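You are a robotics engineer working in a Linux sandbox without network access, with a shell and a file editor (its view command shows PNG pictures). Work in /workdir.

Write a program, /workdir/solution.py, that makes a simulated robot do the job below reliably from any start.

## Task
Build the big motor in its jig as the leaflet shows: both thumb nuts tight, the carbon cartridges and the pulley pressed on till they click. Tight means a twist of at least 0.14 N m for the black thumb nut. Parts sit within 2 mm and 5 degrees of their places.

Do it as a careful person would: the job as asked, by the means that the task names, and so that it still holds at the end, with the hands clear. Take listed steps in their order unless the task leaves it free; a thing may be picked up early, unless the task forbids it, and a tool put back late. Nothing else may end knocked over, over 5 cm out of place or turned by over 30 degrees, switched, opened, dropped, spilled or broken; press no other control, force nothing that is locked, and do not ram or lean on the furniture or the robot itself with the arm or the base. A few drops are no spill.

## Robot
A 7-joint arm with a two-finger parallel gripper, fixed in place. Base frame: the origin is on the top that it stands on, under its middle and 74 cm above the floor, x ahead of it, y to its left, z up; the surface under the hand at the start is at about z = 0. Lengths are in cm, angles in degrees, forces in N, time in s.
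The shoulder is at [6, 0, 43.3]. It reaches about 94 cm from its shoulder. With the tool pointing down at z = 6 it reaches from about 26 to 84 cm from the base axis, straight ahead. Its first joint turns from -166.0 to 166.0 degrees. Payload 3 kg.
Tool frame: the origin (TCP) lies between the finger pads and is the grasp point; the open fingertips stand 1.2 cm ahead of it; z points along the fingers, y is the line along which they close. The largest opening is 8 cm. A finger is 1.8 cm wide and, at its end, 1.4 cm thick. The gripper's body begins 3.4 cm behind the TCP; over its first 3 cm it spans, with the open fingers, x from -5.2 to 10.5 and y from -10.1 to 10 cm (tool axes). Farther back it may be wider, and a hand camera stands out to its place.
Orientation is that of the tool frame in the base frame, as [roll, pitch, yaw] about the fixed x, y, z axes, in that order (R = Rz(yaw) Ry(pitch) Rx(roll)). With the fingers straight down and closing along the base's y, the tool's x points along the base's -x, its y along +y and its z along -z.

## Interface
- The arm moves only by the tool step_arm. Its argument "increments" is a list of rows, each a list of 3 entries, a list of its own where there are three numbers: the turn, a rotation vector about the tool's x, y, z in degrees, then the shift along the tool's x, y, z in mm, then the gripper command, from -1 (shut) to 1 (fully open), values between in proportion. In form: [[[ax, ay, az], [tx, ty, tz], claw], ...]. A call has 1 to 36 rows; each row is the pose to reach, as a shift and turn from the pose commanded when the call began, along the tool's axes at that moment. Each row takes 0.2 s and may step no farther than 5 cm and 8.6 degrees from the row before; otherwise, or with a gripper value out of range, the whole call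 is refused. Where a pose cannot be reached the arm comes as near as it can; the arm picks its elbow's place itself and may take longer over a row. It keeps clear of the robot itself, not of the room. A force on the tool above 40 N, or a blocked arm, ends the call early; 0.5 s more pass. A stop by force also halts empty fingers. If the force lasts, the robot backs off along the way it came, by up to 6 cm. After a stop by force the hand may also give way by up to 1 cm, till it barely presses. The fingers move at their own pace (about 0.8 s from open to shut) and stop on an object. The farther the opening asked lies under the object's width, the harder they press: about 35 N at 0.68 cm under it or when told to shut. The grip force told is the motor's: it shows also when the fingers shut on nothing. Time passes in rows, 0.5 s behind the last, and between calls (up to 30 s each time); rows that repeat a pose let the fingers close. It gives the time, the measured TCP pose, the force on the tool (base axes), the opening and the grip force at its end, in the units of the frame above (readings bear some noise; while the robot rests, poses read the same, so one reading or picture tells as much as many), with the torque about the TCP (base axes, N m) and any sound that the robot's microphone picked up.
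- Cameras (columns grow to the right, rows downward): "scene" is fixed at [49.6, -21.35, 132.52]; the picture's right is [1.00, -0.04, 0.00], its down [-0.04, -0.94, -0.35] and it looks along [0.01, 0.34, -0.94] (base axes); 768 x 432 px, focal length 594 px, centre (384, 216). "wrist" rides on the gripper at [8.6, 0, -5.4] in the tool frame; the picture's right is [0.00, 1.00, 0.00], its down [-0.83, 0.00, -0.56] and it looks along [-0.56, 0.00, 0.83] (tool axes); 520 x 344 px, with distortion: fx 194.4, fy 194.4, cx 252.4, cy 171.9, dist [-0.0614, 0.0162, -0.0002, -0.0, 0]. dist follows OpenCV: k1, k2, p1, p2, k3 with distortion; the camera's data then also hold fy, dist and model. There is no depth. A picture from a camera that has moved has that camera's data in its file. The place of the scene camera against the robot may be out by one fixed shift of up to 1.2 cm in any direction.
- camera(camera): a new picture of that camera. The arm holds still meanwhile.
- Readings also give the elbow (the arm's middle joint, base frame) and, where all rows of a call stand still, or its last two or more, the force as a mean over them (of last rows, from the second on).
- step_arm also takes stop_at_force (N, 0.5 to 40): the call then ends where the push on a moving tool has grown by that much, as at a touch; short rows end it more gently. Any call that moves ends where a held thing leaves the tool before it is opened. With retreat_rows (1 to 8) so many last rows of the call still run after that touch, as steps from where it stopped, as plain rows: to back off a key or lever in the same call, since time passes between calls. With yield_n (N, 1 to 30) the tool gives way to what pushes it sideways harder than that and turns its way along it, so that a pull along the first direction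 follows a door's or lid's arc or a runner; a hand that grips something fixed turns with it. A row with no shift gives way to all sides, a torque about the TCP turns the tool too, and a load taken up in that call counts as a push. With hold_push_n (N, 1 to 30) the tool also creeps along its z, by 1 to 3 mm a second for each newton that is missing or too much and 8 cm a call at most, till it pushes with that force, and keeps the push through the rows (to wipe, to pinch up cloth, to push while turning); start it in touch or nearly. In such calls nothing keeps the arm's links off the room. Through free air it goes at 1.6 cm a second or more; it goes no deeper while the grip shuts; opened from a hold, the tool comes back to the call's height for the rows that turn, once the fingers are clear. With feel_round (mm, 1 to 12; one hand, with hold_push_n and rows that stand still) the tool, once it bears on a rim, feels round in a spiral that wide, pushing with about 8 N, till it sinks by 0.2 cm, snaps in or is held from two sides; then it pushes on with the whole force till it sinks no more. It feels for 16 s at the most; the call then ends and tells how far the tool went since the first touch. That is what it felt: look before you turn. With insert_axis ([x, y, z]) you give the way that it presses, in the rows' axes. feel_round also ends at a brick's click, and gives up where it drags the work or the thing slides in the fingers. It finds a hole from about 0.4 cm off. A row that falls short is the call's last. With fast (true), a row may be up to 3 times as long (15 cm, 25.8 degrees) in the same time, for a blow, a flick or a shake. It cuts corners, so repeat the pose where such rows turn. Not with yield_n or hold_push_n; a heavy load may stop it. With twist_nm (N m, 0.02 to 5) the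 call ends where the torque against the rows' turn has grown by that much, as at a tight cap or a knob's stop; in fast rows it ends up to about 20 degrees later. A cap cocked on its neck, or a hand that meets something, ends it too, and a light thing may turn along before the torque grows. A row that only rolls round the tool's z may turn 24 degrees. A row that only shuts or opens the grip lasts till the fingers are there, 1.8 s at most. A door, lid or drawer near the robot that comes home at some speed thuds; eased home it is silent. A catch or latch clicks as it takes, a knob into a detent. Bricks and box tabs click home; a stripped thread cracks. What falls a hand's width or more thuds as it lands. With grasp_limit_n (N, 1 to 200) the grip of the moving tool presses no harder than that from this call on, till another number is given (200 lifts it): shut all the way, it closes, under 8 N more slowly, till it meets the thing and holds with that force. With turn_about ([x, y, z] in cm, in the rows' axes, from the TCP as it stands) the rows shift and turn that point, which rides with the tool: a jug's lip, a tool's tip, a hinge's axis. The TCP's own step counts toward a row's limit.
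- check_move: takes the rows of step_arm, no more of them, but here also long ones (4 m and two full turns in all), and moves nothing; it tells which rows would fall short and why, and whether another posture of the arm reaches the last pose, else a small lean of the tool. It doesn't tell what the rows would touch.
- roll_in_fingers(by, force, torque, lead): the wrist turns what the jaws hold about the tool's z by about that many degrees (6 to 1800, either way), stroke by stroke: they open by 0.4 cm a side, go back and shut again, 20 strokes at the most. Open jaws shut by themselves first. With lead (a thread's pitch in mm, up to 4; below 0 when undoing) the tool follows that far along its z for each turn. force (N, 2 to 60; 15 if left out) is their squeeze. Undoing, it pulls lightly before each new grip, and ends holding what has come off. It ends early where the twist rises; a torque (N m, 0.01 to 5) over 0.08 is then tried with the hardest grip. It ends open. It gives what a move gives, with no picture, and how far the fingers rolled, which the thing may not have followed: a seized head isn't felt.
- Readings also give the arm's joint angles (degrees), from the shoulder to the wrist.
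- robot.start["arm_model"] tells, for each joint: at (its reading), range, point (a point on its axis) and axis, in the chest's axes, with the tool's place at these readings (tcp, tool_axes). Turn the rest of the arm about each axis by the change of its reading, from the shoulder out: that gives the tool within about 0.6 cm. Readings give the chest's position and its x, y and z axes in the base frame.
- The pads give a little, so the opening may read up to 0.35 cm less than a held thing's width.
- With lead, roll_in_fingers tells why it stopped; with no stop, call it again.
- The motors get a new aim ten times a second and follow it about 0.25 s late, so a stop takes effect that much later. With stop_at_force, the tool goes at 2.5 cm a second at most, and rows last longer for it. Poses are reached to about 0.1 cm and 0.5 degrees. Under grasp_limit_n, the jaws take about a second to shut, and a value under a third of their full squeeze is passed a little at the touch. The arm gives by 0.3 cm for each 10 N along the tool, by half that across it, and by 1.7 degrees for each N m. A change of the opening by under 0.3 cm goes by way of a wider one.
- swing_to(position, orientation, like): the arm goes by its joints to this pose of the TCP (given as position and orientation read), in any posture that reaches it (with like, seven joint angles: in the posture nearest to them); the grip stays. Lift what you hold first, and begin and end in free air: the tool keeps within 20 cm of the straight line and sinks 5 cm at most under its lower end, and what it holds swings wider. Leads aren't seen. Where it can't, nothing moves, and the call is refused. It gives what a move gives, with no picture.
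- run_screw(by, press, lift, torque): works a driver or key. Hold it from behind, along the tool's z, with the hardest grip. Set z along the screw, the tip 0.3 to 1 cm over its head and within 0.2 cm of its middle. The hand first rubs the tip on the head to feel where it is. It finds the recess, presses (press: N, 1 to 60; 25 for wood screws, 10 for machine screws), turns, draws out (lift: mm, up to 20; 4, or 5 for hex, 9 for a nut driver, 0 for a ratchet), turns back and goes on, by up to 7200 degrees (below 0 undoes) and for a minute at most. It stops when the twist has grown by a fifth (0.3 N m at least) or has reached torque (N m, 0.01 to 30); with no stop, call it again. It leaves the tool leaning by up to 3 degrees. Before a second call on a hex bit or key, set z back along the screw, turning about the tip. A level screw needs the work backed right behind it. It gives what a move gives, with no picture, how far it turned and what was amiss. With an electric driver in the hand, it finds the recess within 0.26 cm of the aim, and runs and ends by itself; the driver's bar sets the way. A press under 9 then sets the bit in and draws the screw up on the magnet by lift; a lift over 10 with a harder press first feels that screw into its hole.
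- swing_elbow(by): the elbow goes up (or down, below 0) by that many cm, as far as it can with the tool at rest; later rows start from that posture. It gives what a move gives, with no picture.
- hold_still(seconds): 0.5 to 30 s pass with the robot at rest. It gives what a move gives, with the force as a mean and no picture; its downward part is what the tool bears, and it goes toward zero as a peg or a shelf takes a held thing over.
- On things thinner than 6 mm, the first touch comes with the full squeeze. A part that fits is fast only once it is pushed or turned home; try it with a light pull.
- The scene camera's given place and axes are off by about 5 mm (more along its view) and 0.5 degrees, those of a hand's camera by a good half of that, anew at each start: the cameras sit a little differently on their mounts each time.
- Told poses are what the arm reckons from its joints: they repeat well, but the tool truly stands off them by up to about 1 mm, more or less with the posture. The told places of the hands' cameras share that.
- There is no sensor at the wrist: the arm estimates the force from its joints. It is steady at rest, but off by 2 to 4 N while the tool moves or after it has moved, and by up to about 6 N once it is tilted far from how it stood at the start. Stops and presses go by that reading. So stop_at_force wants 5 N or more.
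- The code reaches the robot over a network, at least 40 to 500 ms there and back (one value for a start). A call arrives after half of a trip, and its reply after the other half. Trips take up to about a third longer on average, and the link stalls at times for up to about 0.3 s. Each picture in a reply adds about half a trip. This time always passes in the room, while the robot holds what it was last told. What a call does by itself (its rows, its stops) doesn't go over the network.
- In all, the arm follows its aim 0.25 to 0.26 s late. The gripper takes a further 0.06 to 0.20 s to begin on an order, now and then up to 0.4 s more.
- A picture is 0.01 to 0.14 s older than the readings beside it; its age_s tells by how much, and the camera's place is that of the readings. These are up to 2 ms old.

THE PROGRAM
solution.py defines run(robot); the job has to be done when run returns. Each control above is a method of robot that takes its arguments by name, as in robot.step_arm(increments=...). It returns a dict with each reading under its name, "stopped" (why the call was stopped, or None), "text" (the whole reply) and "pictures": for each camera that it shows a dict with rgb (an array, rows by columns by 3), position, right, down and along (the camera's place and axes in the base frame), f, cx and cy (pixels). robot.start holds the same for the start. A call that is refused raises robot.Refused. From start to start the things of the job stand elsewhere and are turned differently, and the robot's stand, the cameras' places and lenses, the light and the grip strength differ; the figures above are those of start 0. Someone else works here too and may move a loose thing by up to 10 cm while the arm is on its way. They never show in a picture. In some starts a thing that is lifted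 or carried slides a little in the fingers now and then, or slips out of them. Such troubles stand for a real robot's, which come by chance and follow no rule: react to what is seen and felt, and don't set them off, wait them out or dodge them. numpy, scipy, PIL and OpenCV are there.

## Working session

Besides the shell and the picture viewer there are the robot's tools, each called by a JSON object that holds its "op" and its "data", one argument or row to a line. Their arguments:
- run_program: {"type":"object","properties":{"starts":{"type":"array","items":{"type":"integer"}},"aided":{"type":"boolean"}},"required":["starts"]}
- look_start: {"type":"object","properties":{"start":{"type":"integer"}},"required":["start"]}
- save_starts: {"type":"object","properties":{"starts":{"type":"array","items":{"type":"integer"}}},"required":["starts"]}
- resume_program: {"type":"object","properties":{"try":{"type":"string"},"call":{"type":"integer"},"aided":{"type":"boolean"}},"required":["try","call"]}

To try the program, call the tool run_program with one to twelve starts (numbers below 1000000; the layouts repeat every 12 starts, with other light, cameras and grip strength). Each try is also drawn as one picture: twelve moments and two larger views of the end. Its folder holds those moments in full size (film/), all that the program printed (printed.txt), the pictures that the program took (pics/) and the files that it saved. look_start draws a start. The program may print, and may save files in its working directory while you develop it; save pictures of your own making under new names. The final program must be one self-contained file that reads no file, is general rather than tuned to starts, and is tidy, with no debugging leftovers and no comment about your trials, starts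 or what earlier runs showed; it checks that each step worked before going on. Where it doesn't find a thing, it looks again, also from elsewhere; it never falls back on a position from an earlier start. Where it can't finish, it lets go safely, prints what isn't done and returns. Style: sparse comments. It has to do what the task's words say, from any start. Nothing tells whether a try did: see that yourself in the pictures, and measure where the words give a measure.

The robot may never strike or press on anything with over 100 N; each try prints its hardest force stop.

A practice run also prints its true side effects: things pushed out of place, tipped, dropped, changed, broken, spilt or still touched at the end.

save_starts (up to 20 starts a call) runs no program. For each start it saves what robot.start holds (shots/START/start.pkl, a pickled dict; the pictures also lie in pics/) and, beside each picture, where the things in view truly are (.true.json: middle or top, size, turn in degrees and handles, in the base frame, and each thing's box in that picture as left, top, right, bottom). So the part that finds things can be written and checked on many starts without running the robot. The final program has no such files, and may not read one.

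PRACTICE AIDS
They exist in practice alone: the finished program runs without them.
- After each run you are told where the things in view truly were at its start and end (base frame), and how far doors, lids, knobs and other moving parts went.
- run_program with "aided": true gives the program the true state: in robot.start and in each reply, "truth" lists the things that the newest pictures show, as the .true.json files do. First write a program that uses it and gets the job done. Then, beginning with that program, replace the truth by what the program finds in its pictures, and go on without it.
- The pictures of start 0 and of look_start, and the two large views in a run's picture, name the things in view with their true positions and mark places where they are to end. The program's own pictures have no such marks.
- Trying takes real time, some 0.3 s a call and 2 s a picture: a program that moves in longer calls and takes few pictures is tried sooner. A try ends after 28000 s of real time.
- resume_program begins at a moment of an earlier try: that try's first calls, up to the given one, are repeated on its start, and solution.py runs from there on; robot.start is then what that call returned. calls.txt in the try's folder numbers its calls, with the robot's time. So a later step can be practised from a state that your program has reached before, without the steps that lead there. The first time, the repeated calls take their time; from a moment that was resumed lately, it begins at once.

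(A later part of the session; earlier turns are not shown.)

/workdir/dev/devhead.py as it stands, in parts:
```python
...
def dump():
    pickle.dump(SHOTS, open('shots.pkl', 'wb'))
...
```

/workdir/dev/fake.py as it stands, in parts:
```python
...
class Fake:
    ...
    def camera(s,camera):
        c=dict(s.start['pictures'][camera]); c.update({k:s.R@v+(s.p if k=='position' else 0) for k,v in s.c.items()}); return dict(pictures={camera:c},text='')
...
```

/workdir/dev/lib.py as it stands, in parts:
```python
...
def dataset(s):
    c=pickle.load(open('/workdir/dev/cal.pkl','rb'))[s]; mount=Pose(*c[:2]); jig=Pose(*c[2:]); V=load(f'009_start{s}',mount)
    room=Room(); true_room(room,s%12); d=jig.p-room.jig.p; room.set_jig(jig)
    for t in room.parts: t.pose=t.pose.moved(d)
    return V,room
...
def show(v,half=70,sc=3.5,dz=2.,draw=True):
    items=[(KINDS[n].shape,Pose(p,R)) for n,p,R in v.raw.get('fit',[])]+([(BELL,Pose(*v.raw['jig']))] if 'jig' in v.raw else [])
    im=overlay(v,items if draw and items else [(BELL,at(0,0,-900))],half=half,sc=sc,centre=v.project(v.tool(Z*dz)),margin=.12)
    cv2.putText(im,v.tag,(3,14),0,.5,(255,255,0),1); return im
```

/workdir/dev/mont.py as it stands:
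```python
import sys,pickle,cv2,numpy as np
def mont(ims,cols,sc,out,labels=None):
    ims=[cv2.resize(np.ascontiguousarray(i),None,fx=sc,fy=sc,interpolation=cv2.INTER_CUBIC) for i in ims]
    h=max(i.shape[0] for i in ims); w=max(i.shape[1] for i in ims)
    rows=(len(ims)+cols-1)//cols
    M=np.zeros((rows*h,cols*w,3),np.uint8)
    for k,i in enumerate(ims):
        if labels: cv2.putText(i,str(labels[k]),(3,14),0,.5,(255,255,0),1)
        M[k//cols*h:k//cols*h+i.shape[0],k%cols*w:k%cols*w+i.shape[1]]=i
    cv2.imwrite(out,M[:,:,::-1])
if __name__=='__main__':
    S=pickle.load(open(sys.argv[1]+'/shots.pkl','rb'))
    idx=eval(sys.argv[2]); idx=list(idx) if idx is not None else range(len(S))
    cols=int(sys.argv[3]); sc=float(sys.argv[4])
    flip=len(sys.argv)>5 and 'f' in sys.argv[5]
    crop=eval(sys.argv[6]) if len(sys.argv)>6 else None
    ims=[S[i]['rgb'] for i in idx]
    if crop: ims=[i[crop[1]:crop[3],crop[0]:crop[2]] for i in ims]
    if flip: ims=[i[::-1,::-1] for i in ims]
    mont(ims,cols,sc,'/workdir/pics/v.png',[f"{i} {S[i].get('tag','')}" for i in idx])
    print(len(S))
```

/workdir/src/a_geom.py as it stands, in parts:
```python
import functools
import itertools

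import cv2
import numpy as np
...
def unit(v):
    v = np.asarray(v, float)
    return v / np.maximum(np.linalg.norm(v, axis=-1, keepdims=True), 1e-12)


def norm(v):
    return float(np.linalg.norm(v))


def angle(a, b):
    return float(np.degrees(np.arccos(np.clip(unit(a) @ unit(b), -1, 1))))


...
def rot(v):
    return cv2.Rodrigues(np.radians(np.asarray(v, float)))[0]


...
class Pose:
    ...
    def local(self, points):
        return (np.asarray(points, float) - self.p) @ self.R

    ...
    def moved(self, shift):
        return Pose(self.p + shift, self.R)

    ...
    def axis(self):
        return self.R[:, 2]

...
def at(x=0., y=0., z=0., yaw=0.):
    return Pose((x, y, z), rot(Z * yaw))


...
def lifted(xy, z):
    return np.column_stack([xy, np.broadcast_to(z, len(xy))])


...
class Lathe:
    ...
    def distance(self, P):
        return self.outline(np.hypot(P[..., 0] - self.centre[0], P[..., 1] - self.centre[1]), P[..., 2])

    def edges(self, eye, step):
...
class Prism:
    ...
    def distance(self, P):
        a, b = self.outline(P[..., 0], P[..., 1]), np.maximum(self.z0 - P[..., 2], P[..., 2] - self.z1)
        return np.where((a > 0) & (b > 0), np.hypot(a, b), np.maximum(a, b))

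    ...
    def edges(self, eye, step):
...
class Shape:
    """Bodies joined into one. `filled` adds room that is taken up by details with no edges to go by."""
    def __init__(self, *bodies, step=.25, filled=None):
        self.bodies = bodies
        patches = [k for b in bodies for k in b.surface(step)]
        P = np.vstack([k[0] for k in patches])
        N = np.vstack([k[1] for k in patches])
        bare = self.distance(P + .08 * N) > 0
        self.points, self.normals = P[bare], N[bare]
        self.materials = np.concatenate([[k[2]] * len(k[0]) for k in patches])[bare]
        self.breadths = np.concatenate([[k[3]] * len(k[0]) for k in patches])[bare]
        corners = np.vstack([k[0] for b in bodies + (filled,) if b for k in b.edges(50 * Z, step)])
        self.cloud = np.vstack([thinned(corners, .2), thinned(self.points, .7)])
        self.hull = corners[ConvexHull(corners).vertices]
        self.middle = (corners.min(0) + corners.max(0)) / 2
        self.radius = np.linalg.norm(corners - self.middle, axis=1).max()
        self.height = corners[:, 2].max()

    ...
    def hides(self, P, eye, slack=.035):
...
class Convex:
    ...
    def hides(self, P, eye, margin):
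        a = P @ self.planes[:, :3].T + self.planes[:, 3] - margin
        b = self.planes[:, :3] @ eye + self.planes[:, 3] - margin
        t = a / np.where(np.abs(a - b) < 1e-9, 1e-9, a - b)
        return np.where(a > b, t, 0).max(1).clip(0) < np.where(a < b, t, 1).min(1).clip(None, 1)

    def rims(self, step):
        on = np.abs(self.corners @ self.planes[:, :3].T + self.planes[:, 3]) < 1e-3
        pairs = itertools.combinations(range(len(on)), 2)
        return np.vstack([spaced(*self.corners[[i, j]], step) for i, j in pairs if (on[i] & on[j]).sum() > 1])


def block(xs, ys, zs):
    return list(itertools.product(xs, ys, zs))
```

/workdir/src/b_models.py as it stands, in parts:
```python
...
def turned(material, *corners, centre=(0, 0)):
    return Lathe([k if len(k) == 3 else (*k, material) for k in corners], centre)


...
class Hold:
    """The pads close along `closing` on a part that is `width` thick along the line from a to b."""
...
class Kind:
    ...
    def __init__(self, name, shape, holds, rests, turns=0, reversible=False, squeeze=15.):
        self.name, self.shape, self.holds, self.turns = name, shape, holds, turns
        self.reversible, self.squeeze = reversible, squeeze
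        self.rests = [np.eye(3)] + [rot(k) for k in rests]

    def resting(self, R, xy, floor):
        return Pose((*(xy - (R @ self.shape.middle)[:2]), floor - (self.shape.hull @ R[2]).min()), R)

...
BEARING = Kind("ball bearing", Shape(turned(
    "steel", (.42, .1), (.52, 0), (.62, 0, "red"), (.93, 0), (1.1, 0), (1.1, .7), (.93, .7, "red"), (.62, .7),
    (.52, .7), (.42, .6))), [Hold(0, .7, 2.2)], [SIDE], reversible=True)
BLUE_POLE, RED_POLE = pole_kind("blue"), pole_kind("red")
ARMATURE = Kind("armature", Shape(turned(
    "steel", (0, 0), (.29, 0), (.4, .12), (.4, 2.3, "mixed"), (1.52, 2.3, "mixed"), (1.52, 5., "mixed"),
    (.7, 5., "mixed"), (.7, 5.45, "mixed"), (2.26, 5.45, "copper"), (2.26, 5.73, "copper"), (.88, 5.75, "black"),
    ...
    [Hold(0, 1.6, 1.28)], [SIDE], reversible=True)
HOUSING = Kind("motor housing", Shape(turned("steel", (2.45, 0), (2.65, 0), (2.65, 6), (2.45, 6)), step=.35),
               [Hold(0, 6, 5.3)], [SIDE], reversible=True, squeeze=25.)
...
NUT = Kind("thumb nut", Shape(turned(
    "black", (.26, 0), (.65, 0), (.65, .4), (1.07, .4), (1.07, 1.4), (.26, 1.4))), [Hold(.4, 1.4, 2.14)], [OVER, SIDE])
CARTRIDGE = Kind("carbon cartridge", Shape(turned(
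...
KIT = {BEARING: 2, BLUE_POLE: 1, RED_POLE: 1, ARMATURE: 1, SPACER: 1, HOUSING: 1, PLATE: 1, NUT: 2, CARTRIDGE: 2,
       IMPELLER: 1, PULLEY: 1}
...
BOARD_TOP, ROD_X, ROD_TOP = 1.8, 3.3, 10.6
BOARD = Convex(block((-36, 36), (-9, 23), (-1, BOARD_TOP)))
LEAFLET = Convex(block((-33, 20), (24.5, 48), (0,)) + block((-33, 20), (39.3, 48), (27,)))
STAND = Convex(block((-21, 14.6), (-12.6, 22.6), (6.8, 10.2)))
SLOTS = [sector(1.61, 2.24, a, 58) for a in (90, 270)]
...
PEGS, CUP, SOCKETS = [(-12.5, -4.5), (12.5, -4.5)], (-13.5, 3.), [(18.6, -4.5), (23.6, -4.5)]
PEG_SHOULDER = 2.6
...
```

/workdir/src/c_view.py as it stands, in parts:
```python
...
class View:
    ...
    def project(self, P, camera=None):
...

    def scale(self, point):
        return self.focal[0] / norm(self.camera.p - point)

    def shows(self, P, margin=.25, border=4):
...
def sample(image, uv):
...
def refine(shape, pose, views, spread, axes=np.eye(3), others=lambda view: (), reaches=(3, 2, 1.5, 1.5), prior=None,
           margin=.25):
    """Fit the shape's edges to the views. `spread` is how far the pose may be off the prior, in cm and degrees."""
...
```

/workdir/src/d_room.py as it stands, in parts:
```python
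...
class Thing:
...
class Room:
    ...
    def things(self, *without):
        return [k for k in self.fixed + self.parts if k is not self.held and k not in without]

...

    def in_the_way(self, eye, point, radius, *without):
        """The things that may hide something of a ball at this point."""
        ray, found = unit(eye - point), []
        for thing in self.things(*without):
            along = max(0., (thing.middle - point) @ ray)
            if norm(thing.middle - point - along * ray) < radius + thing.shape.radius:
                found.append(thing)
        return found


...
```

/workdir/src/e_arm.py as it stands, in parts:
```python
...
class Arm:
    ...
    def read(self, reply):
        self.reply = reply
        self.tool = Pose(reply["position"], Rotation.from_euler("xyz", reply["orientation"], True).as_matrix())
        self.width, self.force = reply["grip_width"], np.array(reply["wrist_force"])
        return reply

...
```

```bash
cd /workdir; cut -c1-420 runs/019_start38/log.txt | sed 's/stopped in row [0-9]*: the force on the tool */STOP /; s/ T \[.*\] *\[\]//; s/stops so far: 1, the hardest at 40 N//; s/np.float64//g' | grep -v -E "settle|pick|anchor|inhand" | head -150
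```

```text
STATE 8 2
thumb nut t 334.4 calls 2
 see (0.04724343377238906, 0.39766928403612894) [ -0.2  28.7   3.7 141.6   4.   29.7   7.8]
 grip None [0.01 0.04 0.01] [0.01 0.04 0.01] 1.9 14.7 [-0.2 -0.9  1.3]
  down STOP at [-3.26 -0.    9.88] aimz 9.88 F [-3.1 -1.2  2.5]
  S 6 449.0 None [ 0.01 -0.1   0.04] 2.66 [ 0.4 -1.5  0.4] [(-85.0, 9.4, 0)]
  S 7 454.5 None [ 0.01 -0.02  0.  ] 2.69 [-0.2 -1.8 -1. ] [(-168.0, 9.4, 0)]
  sq 0 open -0.01 0.02 (2.98, 0.0, (-0.06)) (2.98, (-0.06)) (2.98, (0.03)) (2.98, (-0.07)) (2.98, (-0.01)) (2.98, (0.11)) (2.98, (0.07)) (2.98, (0.1)) (2.98, (0.1)) (2.98, (0.03)) [(-168.0, 9.4, 0)]
  sq 8 open 0.04 0.03 (1.99, 9.8, (0.08)) (2.04, (-0.07)) (2.04, (0.16)) (2.04, (0.04)) (2.02, (0.03)) (1.97, (0.01)) (1.92, (-0.01)) (1.97, (0.06)) (1.99, (0.07)) (2.04, (0.17)) [(-171.0, 9.4, 0)]
  sq 8 open 0.0 0.03 (1.97, 8.5, (0.05)) (2.02, (0.03)) (2.04, (0.12)) (2.04, (0.09)) (2.04, (0.05)) (1.99, (0.02)) (1.94, (-0.01)) (1.92, (0.24)) (1.97, (0.11)) (2.02, (0.17)) [(-173.0, 9.4, 0)]
  sq 15 open 0.07 -0.03 (1.92, 13.1, (0.06)) (1.97, (0.18)) (1.99, (0.07)) (2.02, (0.12)) (2.02, (0.1)) (1.99, (-0.05)) (1.94, (-0.05)) (1.9, (0.1)) (1.9, (0.17)) (1.9, (0.21)) [(175.0, 9.4, 0)]
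  sq 25 open 0.12 0.03 (1.92, 21.3, (-0.01)) (1.87, (0.07)) (1.87, (0.32)) (1.87, (0.28)) (1.9, (0.32)) (1.92, (0.33)) (1.97, (0.25)) (1.99, (0.21)) (1.99, (0.11)) (1.97, (0.14)) [(158.0, 9.4, 0)]
  sq 35 open -0.04 0.08 (1.97, 36.9, (-0.02)) (1.97, (0.14)) (1.94, (0.05)) (1.9, (0.02)) (1.87, (0.22)) (1.87, (0.43)) (1.87, (0.36)) (1.87, (0.41)) (1.87, (0.54)) (1.87, (0.49)) [(135.0, 9.4, 0)]
  sq 200 open -0.05 0.07 (1.87, 37.3, (0.01)) (1.87, (0.39)) (1.9, (0.61)) (1.94, (0.36)) (1.97, (0.27)) (1.97, (0.09)) (1.97, (0.15)) (1.92, (0.16)) (1.87, (-0.19)) (1.87, (0.18)) [(130.0, 9.4, 0)]
  sq 200 open 0.01 0.07 (1.9, 37.1, (0.05)) (1.87, (-0.04)) (1.87, (0.46)) (1.9, (0.41)) (1.94, (0.34)) (1.97, (0.28)) (1.97, (0.22)) (1.97, (0.21)) (1.92, (0.12)) (1.87, (-0.03)) [(125.0, 9.4, 0)]
  TRUE [-3.25 -0.14 10.08] 125.0 0 [9.4, 10.8]
STATE 12 179
impeller t 604.4 calls 179
 see (0.03118884006673866, 0.23765305521386393) [13.8 56.6 -2.8 79.5  4.4 49.  10.2]
 grip None [ 0.04 -0.03  0.01] [ 0.04 -0.04  0.01] 4.15 13.2 [-1.1  0.4  1.1]
  down STOP at [ 0.13  0.05 10.13] aimz 10.13 F [-0.6 -0.9  4.1]
  TRUE [ 0.05 -0.15 11.08] -61.0 2 [10.1, 12.0]
STATE 13 206
pulley t 638.2 calls 206
 see (0.03350921076216886, 0.19999999999999563) [  7.6  26.9  -1.1 135.9  -1.1  37.1  -2.5]
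 grip None [ 0.02 -0.01 -0.03] [ 0.02 -0.02 -0.04] 2.33 28.1 [-1.6 -0.5  0.6]
   HEARD ['heard: snap'] snap 664.8
  down STOP at [ 0.07  0.02 11.96] aimz 11.96 F [-0.7 -0.2  0.2]
  push12 STOP at [6.000e-02 1.000e-02 1.195e+01] aimz 11.95 F [-1.7 -0.7 -1.1]
     | STOP changed by as much as was asked; the commanded pose now lies on the row's line, as far along as the tool got
  TRUE [ 0.05 -0.15 12.58] 0.0 0 [11.9, 13.3]
  push25 None at [ 0.1   0.03 11.93] aimz 11.2 F [-4.4 -1.8 16. ]
    
  TRUE [ 0.05 -0.15 12.58] 0.0 0 [11.9, 13.3]
  TRUE [ 0.05 -0.15 12.58] 0.0 0 [11.9, 13.3]
end 237
```

```bash
cd /workdir
cat dev/e6.py | cut -c1-260; cat > dev/q3.py <<'E'
exec(open('/workdir/dev/lib.py').read())
ims=[]
for s,k in ((36,3),(39,4),(46,5),(44,3),(41,6),(47,2)):
    V,room=dataset(s); v=[v for v in V if v.tag=='survey'][k]; ims.append(v.rgb.astype(np.uint8)[::-1,::-1])
im=np.vstack([np.hstack(ims[:3]),np.hstack(ims[3:6])]); cv2.imwrite('/workdir/pics/v.png',im[...,::-1])
E
python3 dev/q3.py
```

```text
def run(robot):
    try: go(robot)
    except Exception: traceback.print_exc()
    finally: dump()
def go(robot):
    room=Room(); a=Arm(robot,room); K=a.kinematics; L=which(robot); print('L',L)
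    t0=time.process_time()
    for az in (-15,25):
        R=pointing(az,30); eye=K.shoulder*[1,1,0]+rot(Z*az)@[45,0,60]
        a.travel(Pose(eye-R@a.lens.p,R)); keep(a.look(),'over')
    true_room(room,L); J=room.jig
    def see(p,d,yaw,pitch,tag):
        g=a.vantage(np.array(p),d,yaw,pitch)
        if g is None: print('no vantage',tag); return
        try: a.travel(g)
        except Trouble as e: print(tag,e,g.p,a.tool.p,a.reply['text'][:300])
        keep(a.look(),tag,truth=a.reply.get('truth'))
    for x,y in [(-27,-7),(-9,-7),(9,-7),(28,-7),(28,12),(9,12),(-9,12),(-27,12)]:
        see(J([x,y,1.8]),24,J.yaw+90,20,'survey')
    az=K.polar(J)[0]
    for yaw,pitch,d in ((150,25,18),(100,0,15),(50,30,20),(0,5,17),(-50,25,17),(-90,0,15)):
        see(J([0,0,4]),d,az+yaw,pitch,'bell')
    for t in sorted(room.parts,key=lambda t:t.middle[0]):
        az=K.polar(t.pose)[0]
        see(t.middle,17,az+70,22,t.kind.name)
        see(t.middle,14,az,5,t.kind.name)
    a.travel(a.overhead(a.aim))
    print(a.reply['t'],time.process_time()-t0)
```

View /workdir/pics/v.png

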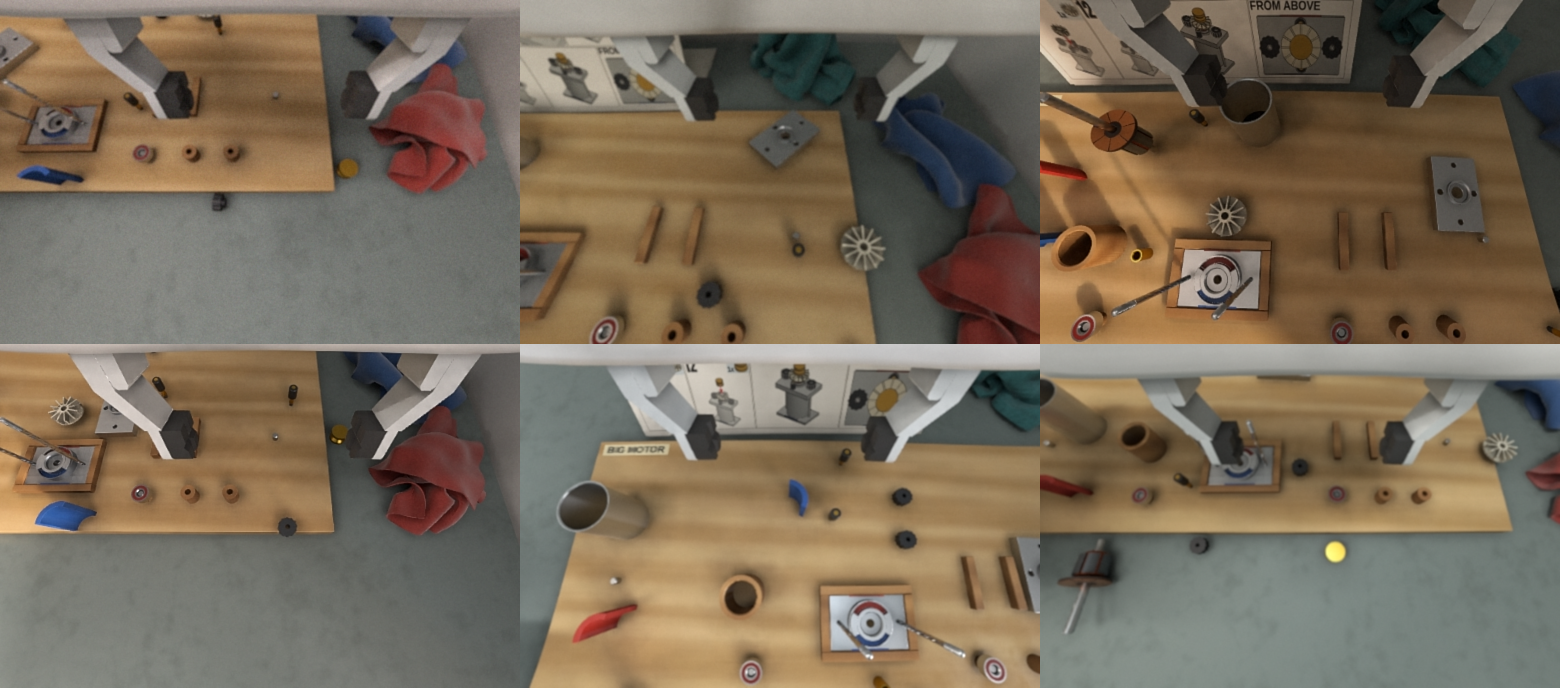

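```bash
cd /workdir; cat > dev/q4.py <<'E'
exec(open('/workdir/dev/lib.py').read())
import collections
D=collections.defaultdict(list)
for s in range(36,48):
    V,room=dataset(s); J=room.jig; woods=[]
    gb=J(lifted(np.mgrid[-35:35:1.,-8:22:1.].reshape(2,-1).T,1.8)); gt=J(lifted(np.mgrid[-20:38:1.,-22:-9.5:1.].reshape(2,-1).T,0))
    for v in V:
        if v.tag in('over',): continue
        def bare(P):
            P=P[v.shows(P,.5)]
            for t in room.things():
                P=P[~t.shape.hides(t.pose.local(P),t.pose.local(v.camera.p),-.3)] if len(P) else P
            return sample(v.smooth,v.project(P))
        w=sample(v.smooth,v.project(gb[v.shows(gb)])); 
        if len(w)<50: continue
        ref=np.median(w,0); 
        if v.tag!='survey': continue
        woods.append(ref)
        f=lambda c: np.log((c+3)/(ref+3))
        D['wood'].append(f(bare(gb))); D['table'].append(f(bare(gt)))
        for t in room.parts:
            P=t.pose(t.shape.points); N=t.shape.normals@t.pose.R.T; ok=v.shows(P)&(np.sum(N*unit(v.camera.p-P),1)>.3)
            if norm(v.camera.p-t.middle)>34 or not ok.any(): continue
            ok[ok]=~t.shape.hides(t.shape.points[ok]+.05*t.shape.normals[ok],t.pose.local(v.camera.p))
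            for m in set(t.shape.materials[ok]):
                k=ok&(t.shape.materials==m); D[t.kind.name.split()[-1 if 'pole' not in t.kind.name else 0]+':'+m].append(f(sample(v.smooth,v.project(P[k]))))
    print(s,np.round(np.median(woods,0)),np.round(np.array(woods)[:,1]))
D={k:np.vstack(v) for k,v in D.items()}; pickle.dump(D,open('/tmp/col.pkl','wb'))
tiles=[]
for k,c in sorted(D.items()):
    x,y,l=c[:,0]-c[:,1],c[:,2]-c[:,1],c[:,1]
    row=[]
    for a,b,ra,rb in ((x,y,(-1.2,1.6),(-1.6,1.6)),(y,l,(-1.6,1.6),(-2.6,1.))):
        H=np.histogram2d(b,a,bins=96,range=(rb,ra))[0][::-1]; H=np.log1p(H/H.max()*200); im=cv2.applyColorMap((H/H.max()*255).astype(np.uint8),cv2.COLORMAP_INFERNO); im=cv2.resize(im,(150,150),interpolation=0)
        cx=int(150*(0-ra[0])/(ra[1]-ra[0])); cy=int(150-150*(0-rb[0])/(rb[1]-rb[0])); im[cy,:]//=2; im[cy,:]+=50; im[:,cx]//=2; im[:,cx]+=50; row.append(im)
    im=np.hstack(row); im[:,-1]=255; im[-1]=255; cv2.putText(im,k,(2,12),0,.45,(255,255,255),1); tiles.append(im)
    print(f'{k:18s}',*[np.round(np.percentile(q,(10,50,90)),2) for q in (x,y,l)])
tiles+=[tiles[0]*0]*(-len(tiles)%5)
cv2.imwrite('/workdir/pics/v.png',np.vstack([np.hstack(tiles[i:i+5]) for i in range(0,len(tiles),5)]))
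E
time python3 dev/q4.py
```

```text
36 [152. 116.  80.] [121. 105. 107. 102. 112. 122. 126. 130.]
37 [166. 134.  93.] [115. 131. 122.  99. 137. 138. 147. 144.]
38 [126.  96.  65.] [ 80.  94.  85.  92. 107. 111.  99. 104.]
39 [145. 116.  77.] [116. 111. 116. 110. 104. 126. 130. 135.]
40 [143. 110.  70.] [103. 119.  98.  96. 107. 119. 118. 114.]
41 [144. 118.  83.] [132. 119. 111.  99. 112. 117. 133. 129.]
42 [132.  99.  63.] [ 99.  98.  90.  85. 100. 104. 103. 102.]
43 [181. 139.  94.] [145. 135. 129. 113. 140. 138. 145. 158.]
44 [145. 110.  76.] [109. 104. 111. 107. 107. 114. 126. 128.]
45 [177. 144.  96.] [146. 142. 156. 137. 141. 144. 150. 144.]
46 [111.  82.  54.] [143.  82.  79.  83.  75.  78.  99. 141.]
47 [148. 121.  84.] [101. 119. 105. 101. 129. 145. 124. 123.]
armature:black     [-0.    0.13  0.25] [-0.06  0.1   0.24] [-1.3  -0.97 -0.51]
armature:copper    [0.11 0.3  0.36] [-0.31 -0.22 -0.02] [-0.84 -0.54  0.07]
armature:mixed     [-0.27  0.    0.2 ] [-0.13  0.02  0.31] [-1.24 -0.86 -0.29]
armature:steel     [-0.25  0.03  0.25] [-0.14  0.03  0.31] [-1.06 -0.45 -0.  ]
bearing:red        [0.03 0.28 0.48] [0.23 0.28 0.34] [-0.95 -0.59 -0.06]
bearing:steel      [-0.14  0.02  0.21] [-0.02  0.23  0.35] [-0.67 -0.33  0.09]
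blue:blue          [-0.7  -0.53 -0.14] [0.35 0.79 0.89] [-1.25 -0.8  -0.25]
cartridge:black    [-0.08  0.01  0.09] [-0.2  -0.    0.17] [-1.38 -0.86 -0.36]
cartridge:brass    [-0.02  0.12  0.22] [-0.7  -0.28 -0.07] [-1.03 -0.69 -0.26]
housing:steel      [-0.25 -0.04  0.01] [-0.04  0.07  0.33] [-0.98 -0.47 -0.08]
impeller:white     [-0.18 -0.16 -0.11] [0.16 0.23 0.27] [-0.47 -0.05  0.33]
nut:black          [-0.24 -0.16  0.  ] [0.02 0.31 0.37] [-1.46 -0.94 -0.47]
plate:steel        [-0.24 -0.2  -0.05] [0.11 0.34 0.38] [-0.45 -0.02  0.25]
pulley:brass       [-0.08  0.05  0.12] [-0.87 -0.68 -0.16] [-0.6  -0.23  0.55]
red:red            [0.4  0.82 0.99] [-0.03  0.13  0.25] [-1.64 -0.99 -0.44]
spacer:brass       [-0.03  0.13  0.29] [-1.35 -0.54 -0.06] [-1.07 -0.52 -0.02]
table              [-0.29 -0.27 -0.24] [0.29 0.32 0.34] [-0.11  0.09  0.28]
wood               [-0.03 -0.    0.03] [-0.06 -0.01  0.03] [-0.22  0.03  0.23]
real	0m6.236s
user	0m5.771s
sys	0m0.557s
```

View /workdir/pics/v.png

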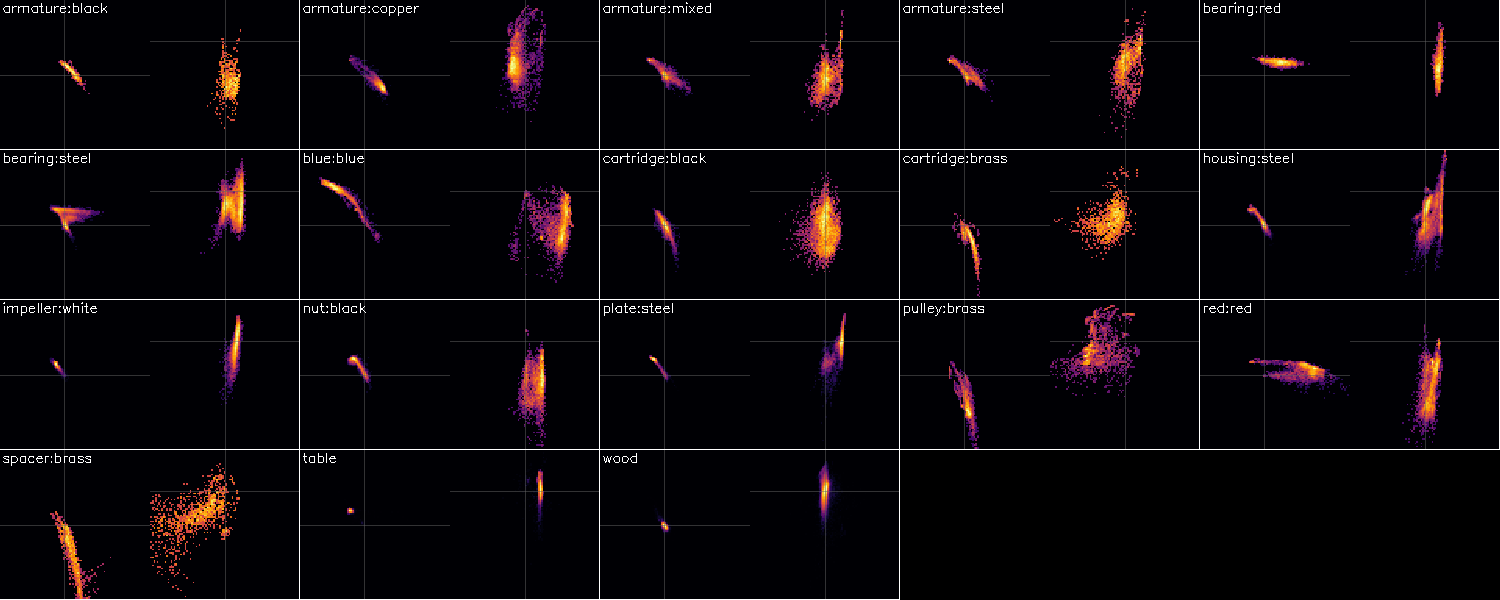

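```bash
cd /workdir; python3 - <<'E'
m=open('src/b_models.py').read()
m=m.replace('''    "steel", (.42, .1), (.52, 0), (.62, 0, "red"), (.93, 0), (1.1, 0), (1.1, .7), (.93, .7, "red"), (.62, .7),
    (.52, .7), (.42, .6)))''','''    "race", (.42, .1), (.52, 0), (.62, 0, "seal"), (.93, 0), (1.1, 0, "mirror"), (1.1, .7), (.93, .7, "seal"),
    (.62, .7), (.52, .7), (.42, .6)))''')
m=m.replace('''"steel", (0, 0), (.29, 0), (.4, .12), (.4, 2.3, "mixed")''','''"mirror", (0, 0), (.29, 0), (.4, .12), (.4, 2.3, "mixed")''')
m=m.replace('Shape(turned("steel", (2.45, 0), (2.65, 0), (2.65, 6), (2.45, 6)), step=.35)','Shape(turned("mirror", (2.45, 0), (2.65, 0), (2.65, 6), (2.45, 6)), step=.35)')
m=m.replace('(.65, .4), (1.07, .4), (1.07, 1.4), (.26, 1.4))), [Hold(.4, 1.4, 2.14)]','(.65, .4), (1.03, .4), (1.03, 1.4), (.26, 1.4))), [Hold(.4, 1.4, 2.05)]')
open('src/b_models.py','w').write(m)
g=open('src/a_geom.py').read()
g=g.replace("        self.breadths = np.concatenate([[k[3]] * len(k[0]) for k in patches])[bare]\n","        self.areas = step * np.concatenate([[min(step, k[3])] * len(k[0]) for k in patches])[bare]\n")
open('src/a_geom.py','w').write(g)
E
git mv 2>/dev/null; mv src/f_plan.py src/g_plan.py; mv src/e_arm.py src/f_arm.py
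cat > src/e_find.py <<'E'


# ---------------------------------------------------------------- finding parts

# A line of tints (log R/G and log B/G, against the wood's), its breadth, the span of log brightness,
# and how much it counts against a material if it looks like the ground.
MATERIALS = {
    "red": ((1., .2), (.55, .05), .15, (-2.6, .3), 1.), "blue": ((-.7, .92), (-.35, .52), .1, (-2., .4), 1.),
    "brass": ((.02, -.3), (.22, -1.5), .1, (-1.5, 1.2), .7), "copper": ((.18, -.12), (.36, -.3), .08, (-1.2, .7), .7),
    "black": ((-.24, .35), (.05, -.05), .08, (-3., -.7), 1.), "white": ((-.19, .28), (-.1, .14), .04, (-.6, 1.), .7),
    "steel": ((-.23, .37), (-.1, .14), .04, (-.9, 1.4), .6), "mirror": ((-.25, .36), (0, 0), .05, (-1.5, 1.4), .1),
    "race": ((-.2, .33), (.3, .27), .08, (-1.2, 1.2), .7), "seal": ((.08, .28), (.6, .27), .08, (-1.3, .5), 1.),
    "mixed": ((-.25, .33), (.3, -.2), .1, (-2., -.3), .5)}
CHANNEL = {name: k for k, name in enumerate(MATERIALS)}
CLUTTER, SHOWN, EDGES, SLANTS = *range(len(MATERIALS), len(MATERIALS) + 3), 8
TABLE_TINT = np.array([-.27, .32])


def tints(rgb):
    level = np.log(rgb + 3)
    return level[..., ::2] - level[..., 1:2], level[..., 1]


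def likeness(tint, a, b, breadth):
    a, run = np.float32(a), np.float32(b) - np.float32(a)
    u, v = tint[..., 0] - a[0], tint[..., 1] - a[1]
    share = np.clip((u * run[0] + v * run[1]) / max(run @ run, 1e-6), 0, 1)
    return np.exp(((u - share * run[0]) ** 2 + (v - share * run[1]) ** 2) / (-2 * breadth ** 2))


def between(x, low, high, soft=.2):
    return np.clip(np.minimum(x - low, high - x) / soft + 1, 0, 1)


def outline(view, P):
    """The convex outline of those points that lie before the camera."""
    Q = view.camera.local(P)
    P = P[(Q[:, 2] > .5) & (np.hypot(Q[:, 0], Q[:, 1]) < 4 * Q[:, 2])]
    mask = np.zeros(view.size[::-1], np.uint8)
    if len(P) > 2:
        cv2.fillConvexPoly(mask, cv2.convexHull(np.round(view.project(P)).astype(np.int32)), 1)
    return mask > 0


def dots(view, P, radius):
    """Where balls round these points show."""
    mask, Q = np.zeros(view.size[::-1], np.uint8), view.camera.local(P)
    ahead = Q[:, 2] > .4 * np.hypot(Q[:, 0], Q[:, 1]) + .5
    sizes = np.round(2 * radius * view.focal[0] / Q[ahead, 2] + 2).astype(int)
    uv = np.round(view.project(P[ahead])).astype(np.int32)
    for size in np.unique(sizes):
        cv2.polylines(mask, np.repeat(uv[sizes == size, None], 2, 1), False, 1, int(size))
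    return mask > 0


class Clues:
    """What each pixel of a view says for a material, for clutter and for an edge of each slant."""

    def __init__(self, view, room):
        self.view = view
        tint, level = tints(view.smooth)
        tint = tint - room.wood
        rays = view.rays(2)
        eye = room.jig.local(view.camera.p)
        rays = rays @ room.jig.R
        spot = eye + rays * ((eye[2] - BOARD_TOP) / np.maximum(-rays[:, 2:], .05))
        on_board = view.spread(BOARD.distance(spot * (1, 1, 0)) < 0, 2)
        off_limits = (LEAFLET.hides(spot, eye, .3) | STAND.hides(room.jig(spot), view.camera.p, .3)
                      | (WORKSPACE.distance(spot) > 0) | ~view.shows(view.camera.p + 30 * rays @ room.jig.R.T, .2, -9))
        ground = np.where(on_board, likeness(tint, (0, 0), (0, 0), .05), likeness(tint, TABLE_TINT, TABLE_TINT, .035))
        self.hidden = view.spread(off_limits, 2) | dots(view, room.jig(BOARD_RIMS), .15)
        self.hidden[[0, -1]] = self.hidden[:, [0, -1]] = True
        weight = cv2.resize(ground * ~self.hidden + 1e-4, None, fx=.125, fy=.125, interpolation=cv2.INTER_AREA)
        coarse = cv2.resize(level, weight.shape[::-1], interpolation=cv2.INTER_AREA)
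        light = cv2.GaussianBlur(weight * coarse, (0, 0), 4) / cv2.GaussianBlur(weight, (0, 0), 4)
        level = level - cv2.resize(light, level.shape[::-1])
        ground = np.minimum(1.3 * ground, 1) * between(level, -.45, .45, .25)
        layers = [(1 - ground) * (1.5 * likeness(tint, a, b, breadth) * between(level, *span) - .5) - doubt * ground
                  for a, b, breadth, span, doubt in MATERIALS.values()]
        self.layers = (100 * np.stack(layers + [1 - ground, np.ones_like(ground)] + self.steps(view))).astype(np.int8)
        self.cover([])

    @staticmethod
    def steps(view):
        gx, gy = (cv2.Sobel(view.smooth, -1, *k, scale=1 / 8) for k in ((1, 0), (0, 1)))
        xx, xy, yy = (gx * gx).sum(2), (gx * gy).sum(2), (gy * gy).sum(2)
        floor, layers = 12 + .25 * cv2.blur(view.smooth.mean(2), (5, 5)), []
        for a in np.arange(SLANTS) * np.pi / SLANTS:
            c, s = float(np.cos(a)), float(np.sin(a))
            across = np.maximum(c * c * xx + 2 * c * s * xy + s * s * yy, 0)
            step = np.sqrt(across) * (across / (xx + yy + 1e-3)) ** 2 / floor
            layers.append(np.clip(cv2.dilate(step, CROSS) / .12 - .7, -.6, 1))
        return layers

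    def cover(self, things):
        """Leave out of account what these things explain."""
        self.open = self.layers * ~self.hidden
        for thing in things:
            self.explain(thing)

    def explain(self, thing):
        self.open[:, dots(self.view, thing.pose(thing.shape.points), .28)] = 0

    def read(self, channels, uv):
        height, width = self.hidden.shape
        u, v = (np.clip(uv[..., k] + .5, 0, n - 1).astype(np.int32) for k, n in enumerate((width, height)))
        return self.open.take((channels * height + v) * width + u)

    def marks(self, kind, poses):
        """Stencil points of a part in these poses, with their channels and weights and the pose each belongs to."""
        found = [stencil_for(kind, pose, self.view.camera.p) for pose in poses]
        P, T, channels, weights = (np.concatenate(k) for k in zip(*found))
        uv = self.view.project(P)
        along = self.view.project(P + .02 * T) - uv
        slant = np.round(np.arctan2(-along[:, 0], along[:, 1]) * SLANTS / np.pi).astype(int) % SLANTS
        channels = (channels + slant * (channels == EDGES)).astype(np.int32)
        return P, uv, channels, weights, np.cumsum([0] + [len(k[0]) for k in found[:-1]])

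    def slide(self, kind, poses, shifts):
        """Evidence for each pose at each of the level shifts."""
        P, uv, channels, weights, firsts = self.marks(kind, poses)
        slopes = np.stack([self.view.project(P + k) - self.view.project(P - k) for k in (X, Y)]).reshape(2, -1) / 2
        spots = (shifts[:, :2].astype(np.float32) @ slopes.astype(np.float32)).reshape(len(shifts), -1, 2)
        return np.add.reduceat(self.read(channels, spots + uv.astype(np.float32)) * (weights / 100), firsts, 1)

    def weigh(self, kind, pose):
        """The evidence for a part, the most that this view could give, and the most if nothing were hidden."""
        _, uv, channels, weights, _ = self.marks(kind, [pose])
        most = weights.clip(0)
        return np.array([self.read(channels, uv) @ weights / 100, self.read(SHOWN, uv) @ most / 100, most.sum()])


CROSS = cv2.getStructuringElement(cv2.MORPH_CROSS, (3, 3))
BOARD_RIMS = Convex(BOARD.corners.clip((-99, -99, 0))).rims(.2)


@functools.cache
def stencil(shape, azimuth, tilt, distance):
    """Points on the faces, on the edges and just outside a shape as seen from one side."""
    eye = shape.middle + distance * rot(Z * azimuth) @ rot(Y * tilt) @ Z
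    facing = np.sum(shape.normals * unit(eye - shape.points), 1)
    faces = np.flatnonzero(facing > .15)
    area = shape.areas[faces] * facing[faces]
    faces = faces[np.searchsorted(np.cumsum(area), (np.arange(60) + .5) / 60 * area.sum())]
    faces = faces[~shape.hides(shape.points[faces] + .05 * shape.normals[faces], eye)]
    step = max(.2, shape.radius / 9)
    P, T = shape.edges(eye, step)
    ray = unit(P - eye)
    length = step * np.linalg.norm(np.cross(T, ray), axis=1)
    beside = np.stack([P + k * unit(np.cross(T, ray)) for k in (.4, -.4)])
    behind = (beside + 2 * shape.radius * unit(beside - eye)).reshape(-1, 3)
    clear = ~shape.hides(behind, eye).reshape(2, -1)
    points = np.vstack([shape.points[faces], P, beside[clear]])
    tangents = np.vstack([np.tile(X, (len(faces), 1)), T, np.tile(X, (clear.sum(), 1))])
    channels = np.r_[[CHANNEL[k] for k in shape.materials[faces]], [EDGES] * len(P), [CLUTTER] * clear.sum()]
    weights = np.r_[[area.sum() / 60] * len(faces), length * np.where(clear.any(0), .45, .2),
                    -.2 * np.tile(length, (2, 1))[clear]]
    return points, tangents, channels.astype(int), weights.astype(np.float32)


def stencil_for(kind, pose, eye):
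    x, y, z = pose.local(eye) - kind.shape.middle
    azimuth, tilt = math.degrees(math.atan2(y, x)), math.degrees(math.atan2(math.hypot(x, y), z))
    if kind.turns:
        key = 15 * round(azimuth / 15), 12 * round(tilt / 12)
    else:
        key, pose = (0, 6 * round(tilt / 6)), pose @ at(yaw=azimuth)
    points, tangents, channels, weights = stencil(kind.shape, *key, 12 if math.hypot(x, y, z) < 18 else 26)
    return pose(points), tangents @ pose.R.T, channels, weights


class Finder:
    """Explains a set of views by the parts that stand or lie about."""
    TILE = 4.

    def __init__(self, room, views):
        self.room, self.clues = room, [Clues(view, room) for view in views]
        self.cover()

    def cover(self, *without):
        for k in self.clues:
            k.cover(self.room.things(*without))

    def nearest(self, point, count=4):
        seeing = [k for k in self.clues if k.view.shows(point[None], -.5)[0] and norm(k.view.camera.p - point) < 48]
        return sorted(seeing, key=lambda k: norm(k.view.camera.p - point))[:count]

    def judge(self, thing):
        """Notes the evidence for a thing, which share of the possible that is, and how much of it was in view."""
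        evidence, possible, whole = sum((k.weigh(thing.kind, thing.pose) for k in self.nearest(thing.middle)),
                                        np.zeros(3))
        views = max(1, len(self.nearest(thing.middle)))
        thing.evidence, thing.quality = evidence / views, evidence / max(possible, .3 * whole, 1e-3)
        thing.seen = possible / max(whole, 1e-3) * views
        return thing

    def polish(self, thing, free=False):
        views = [k.view for k in self.nearest(thing.middle)]
        if views:
            spread = [.5, .5, .3, 8, 8, 10] if free else [.5, .5, .04, .2, .2, 10]
            others = lambda view: self.room.in_the_way(view.camera.p, thing.middle, thing.shape.radius, thing)
            thing.pose = refine(thing.shape, thing.pose, views, spread, others=others, reaches=(3, 2, 1.5, 1.5))
        return self.judge(thing)

    def spots(self):
        """Middles of the tiles in which something unexplained shows."""
        low, high = WORKSPACE.corners.min(0), WORKSPACE.corners.max(0)
        grid = np.mgrid[low[0]:high[0]:.4, low[1]:high[1]:.4].reshape(2, -1).T
        P = self.room.jig(lifted(grid, 0))
        P[:, 2], busy = self.room.floor(P), np.zeros(len(P), bool)
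        for height in (.6, 2.2, 5.):
            clutter, shown = np.zeros((2, len(P)))
            for k in self.clues:
                near = np.linalg.norm(P - k.view.camera.p, axis=1) < 42
                near &= k.view.camera.local(P)[:, 2] > 6
                uv = k.view.project(P[near] + Z * height)
                clutter[near] += k.read(CLUTTER, uv)
                shown[near] += k.read(SHOWN, uv)
            busy |= (shown >= 100 * min(2, len(self.clues))) & (clutter > .72 * shown)
        tiles, counts = np.unique(np.round(grid[busy] / self.TILE), axis=0, return_counts=True)
        return list(self.room.jig(lifted(tiles[counts > 1] * self.TILE, 0)))

    def guesses(self, spot, kind, rests, reach=TILE / 2 + .7):
        """The likeliest place of a part near this spot, for each way that it may rest."""
        clues = self.nearest(spot + Z * (self.room.floor(spot) + 1), 3)
        step = .25 if kind.shape.radius < 2 else .35
        shifts = lifted(np.mgrid[-reach:reach + .01:step, -reach:reach + .01:step].reshape(2, -1).T, 0)
        floors, found = self.room.floor(spot + shifts, .3), []
        for rest, floor in itertools.product(rests if clues else [], np.unique(floors)):
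            span = 360 // kind.turns if kind.turns and abs(rest[2, 2]) > .99 else 360 * (abs(rest[2, 2]) < .99)
            yaws = np.arange(0, span or 1, 15 if kind.shape.radius < 3 else 9)
            poses = [kind.resting(rot(Z * yaw) @ rest, spot[:2], floor) for yaw in yaws]
            level = shifts[floors == floor]
            evidence = sum(k.slide(kind, poses, level) for k in clues)
            best = np.unravel_index(evidence.argmax(), evidence.shape)
            found.append(self.judge(Thing(kind.shape, poses[best[1]].moved(level[best[0]]), kind)))
        return found

    def likely(self, spot, kind):
        """Whether enough of the part's main colour shows near this spot."""
        reach = self.TILE / 2 + kind.shape.radius / 2
        P = spot + lifted(np.mgrid[-reach:reach:.3, -reach:reach:.3].reshape(2, -1).T, self.room.floor(spot) + 1)
        areas = [(k.read(CHANNEL[kind.colour], k.view.project(P)) > 30).sum() * .09 for k in self.nearest(P.mean(0), 3)]
        return max(areas, default=0) > .25 * kind.shape.radius

    def accept(self, guesses, least):
        """Take the guesses that explain most, one by one, as long as each still adds something."""
        taken, guesses = [], [k for k in guesses if k.quality > least - .15]
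        polished = set()
        while guesses:
            best = max(guesses, key=lambda k: k.evidence)
            if best not in polished:
                polished.add(self.polish(best))
                continue
            guesses.remove(best)
            if best.quality > least and best.seen > .8 and self.room.has_room_for(best):
                taken.append(best)
                self.room.parts.append(best)
                for k in self.clues:
                    k.explain(best)
                guesses = [self.judge(k) if norm(k.middle - best.middle) < 15 else k for k in guesses]
                guesses = [k for k in guesses if k.quality > least - .15]
        return taken

    def search(self):
        pegs = [Thing(BEARING.shape, self.room.jig @ at(*xy, PEG_SHOULDER), BEARING) for xy in PEGS]
        taken = self.accept([self.judge(k) for k in pegs], .3)
        for lying, least in ((False, .5), (True, .22)):
            taken += self.accept([guess for spot in self.spots() for kind in KIT if self.likely(spot, kind)
                                  for guess in self.guesses(spot, kind, [k for k in kind.rests
                                                                         if lying or abs(k[2, 2]) > .99])], least)
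        return taken
E
python3 - <<'E'
g=open('/workdir/src/a_geom.py').read()
g=g.replace("import itertools\n","import itertools\nimport math\n")
open('/workdir/src/a_geom.py','w').write(g)
v=open('/workdir/src/c_view.py').read()
v=v.replace('''    def scale(self, point):''','''    def rays(self, every):
        """The line of sight of every so many pixels."""
        uv = np.mgrid[:self.size[1]:every, :self.size[0]:every][::-1].reshape(2, -1).T + (every - 1) / 2
        flat = cv2.undistortPoints(((uv - self.centre) / self.focal)[:, None], np.eye(3), self.dist)[:, 0]
        return unit(lifted(flat, 1)) @ self.camera.R.T

    def spread(self, flags, every):
        """Flags for the rays as a picture."""
        flags = flags.reshape(-(-self.size[::-1] // every))
        return flags.repeat(every, 0).repeat(every, 1)[:self.size[1], :self.size[0]]

    def scale(self, point):''')
open('/workdir/src/c_view.py','w').write(v)
m=open('/workdir/src/b_models.py').read()
m=m.replace("STAND = Convex","WORKSPACE = Convex(block((-48, 46), (-30, 27), (-1, 20)))\nSTAND = Convex")
m=m.replace("        self.reversible, self.squeeze = reversible, squeeze\n","        self.reversible, self.squeeze = reversible, squeeze\n        self.colour = max(sorted(set(shape.materials)), key=lambda k: shape.areas[shape.materials == k].sum())\n")
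open('/workdir/src/b_models.py','w').write(m)
r=open('/workdir/src/d_room.py').read()
r=r.replace("    def in_the_way(",'''    def has_room_for(self, new):
        """Whether a part could be there without reaching into something else."""
        P = new.pose(new.shape.cloud)
        return all(k.shape.distance(k.pose.local(P)).min() > -.3 for k in self.things(new)
                   if norm(k.middle - new.middle) < k.shape.radius + new.shape.radius)

    def in_the_way(''')
open('/workdir/src/d_room.py','w').write(r)
E
cat > dev/d1.py <<'E'
exec(open('/workdir/dev/lib.py').read())
import time
def wood_of(V,J):
    gb=J(lifted(np.mgrid[-35:35:1.,-8:22:1.].reshape(2,-1).T,1.8))
    return np.median(np.vstack([tints(sample(v.smooth,v.project(gb[v.shows(gb)])))[0] for v in V]),0)
def same(a,b):
    if a.kind is not b.kind or norm(a.middle-b.middle)>.7: return False
    c=a.pose.axis@b.pose.axis
    return (abs(c) if a.kind.reversible else c)>.9
def desc(t,J): return f"{t.kind.name.split()[-1 if 'pole' not in t.kind.name else 0][:6]}({J.local(t.middle)[0]:.0f},{J.local(t.middle)[1]:.0f})t{angle(t.pose.axis,Z):.0f}"
if __name__=='__main__':
  print([(k.name,k.colour) for k in KIT])
  for s in eval(sys.argv[1]):
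    V,room=dataset(s); J=room.jig; T=list(room.parts); room.parts=[]; room.wood=wood_of([v for v in V if v.tag=='over'],J)
    t0=time.time(); F=Finder(room,[v for v in V if v.tag in('survey','bell')]); t1=time.time(); n=len(F.spots()); found=F.search()
    ok=[f for f in found if any(same(f,t) for t in T)]
    print(s,f'{t1-t0:.0f}+{time.time()-t1:.0f}s spots {n} ok {len(ok)}','low',[f'{desc(f,J)} q{f.quality:.2f}' for f in ok if f.quality<.45],
      'MISS',[desc(t,J) for t in T if not any(same(f,t) for f in found)],'FALSE',[f'{desc(f,J)} q{f.quality:.2f} e{f.evidence:.1f}' for f in found if f not in ok],flush=True)
E
python3 dev/d1.py "[38]"
```

```text
[('ball bearing', np.str_('mirror')), ('blue pole piece', np.str_('blue')), ('red pole piece', np.str_('red')), ('armature', np.str_('mixed')), ('brass spacer', np.str_('brass')), ('motor housing', np.str_('mirror')), ('end plate', np.str_('steel')), ('thumb nut', np.str_('black')), ('carbon cartridge', np.str_('black')), ('impeller', np.str_('white')), ('pulley', np.str_('brass'))]
38 2+101s spots 101 ok 13 low ['housin(-21,-4)t0 q0.33'] MISS ['nut(-9,-12)t0'] FALSE ['impell(1,27)t180 q0.51 e3.1', 'blue(45,17)t90 q0.54 e10.8', 'blue(43,22)t90 q0.38 e9.5', 'housin(-28,22)t90 q0.39 e7.8', 'bearin(-9,-12)t0 q0.38 e5.1', 'bearin(44,-2)t90 q0.37 e3.9', 'impell(5,27)t0 q0.39 e2.3', 'impell(-5,27)t180 q0.38 e2.2', 'bearin(14,26)t90 q0.61 e2.1', 'bearin(-34,21)t0 q0.36 e2.1', 'impell(10,25)t32 q0.35 e1.8', 'impell(-18,27)t32 q0.46 e2.2', 'bearin(-21,-1)t90 q0.54 e1.6', 'bearin(35,-1)t90 q0.30 e1.5', 'bearin(-24,26)t90 q0.29 e1.0', 'bearin(-2,26)t90 q0.31 e1.1', 'bearin(-9,26)t90 q0.23 e0.9', 'bearin(-14,26)t90 q0.23 e0.8']
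```

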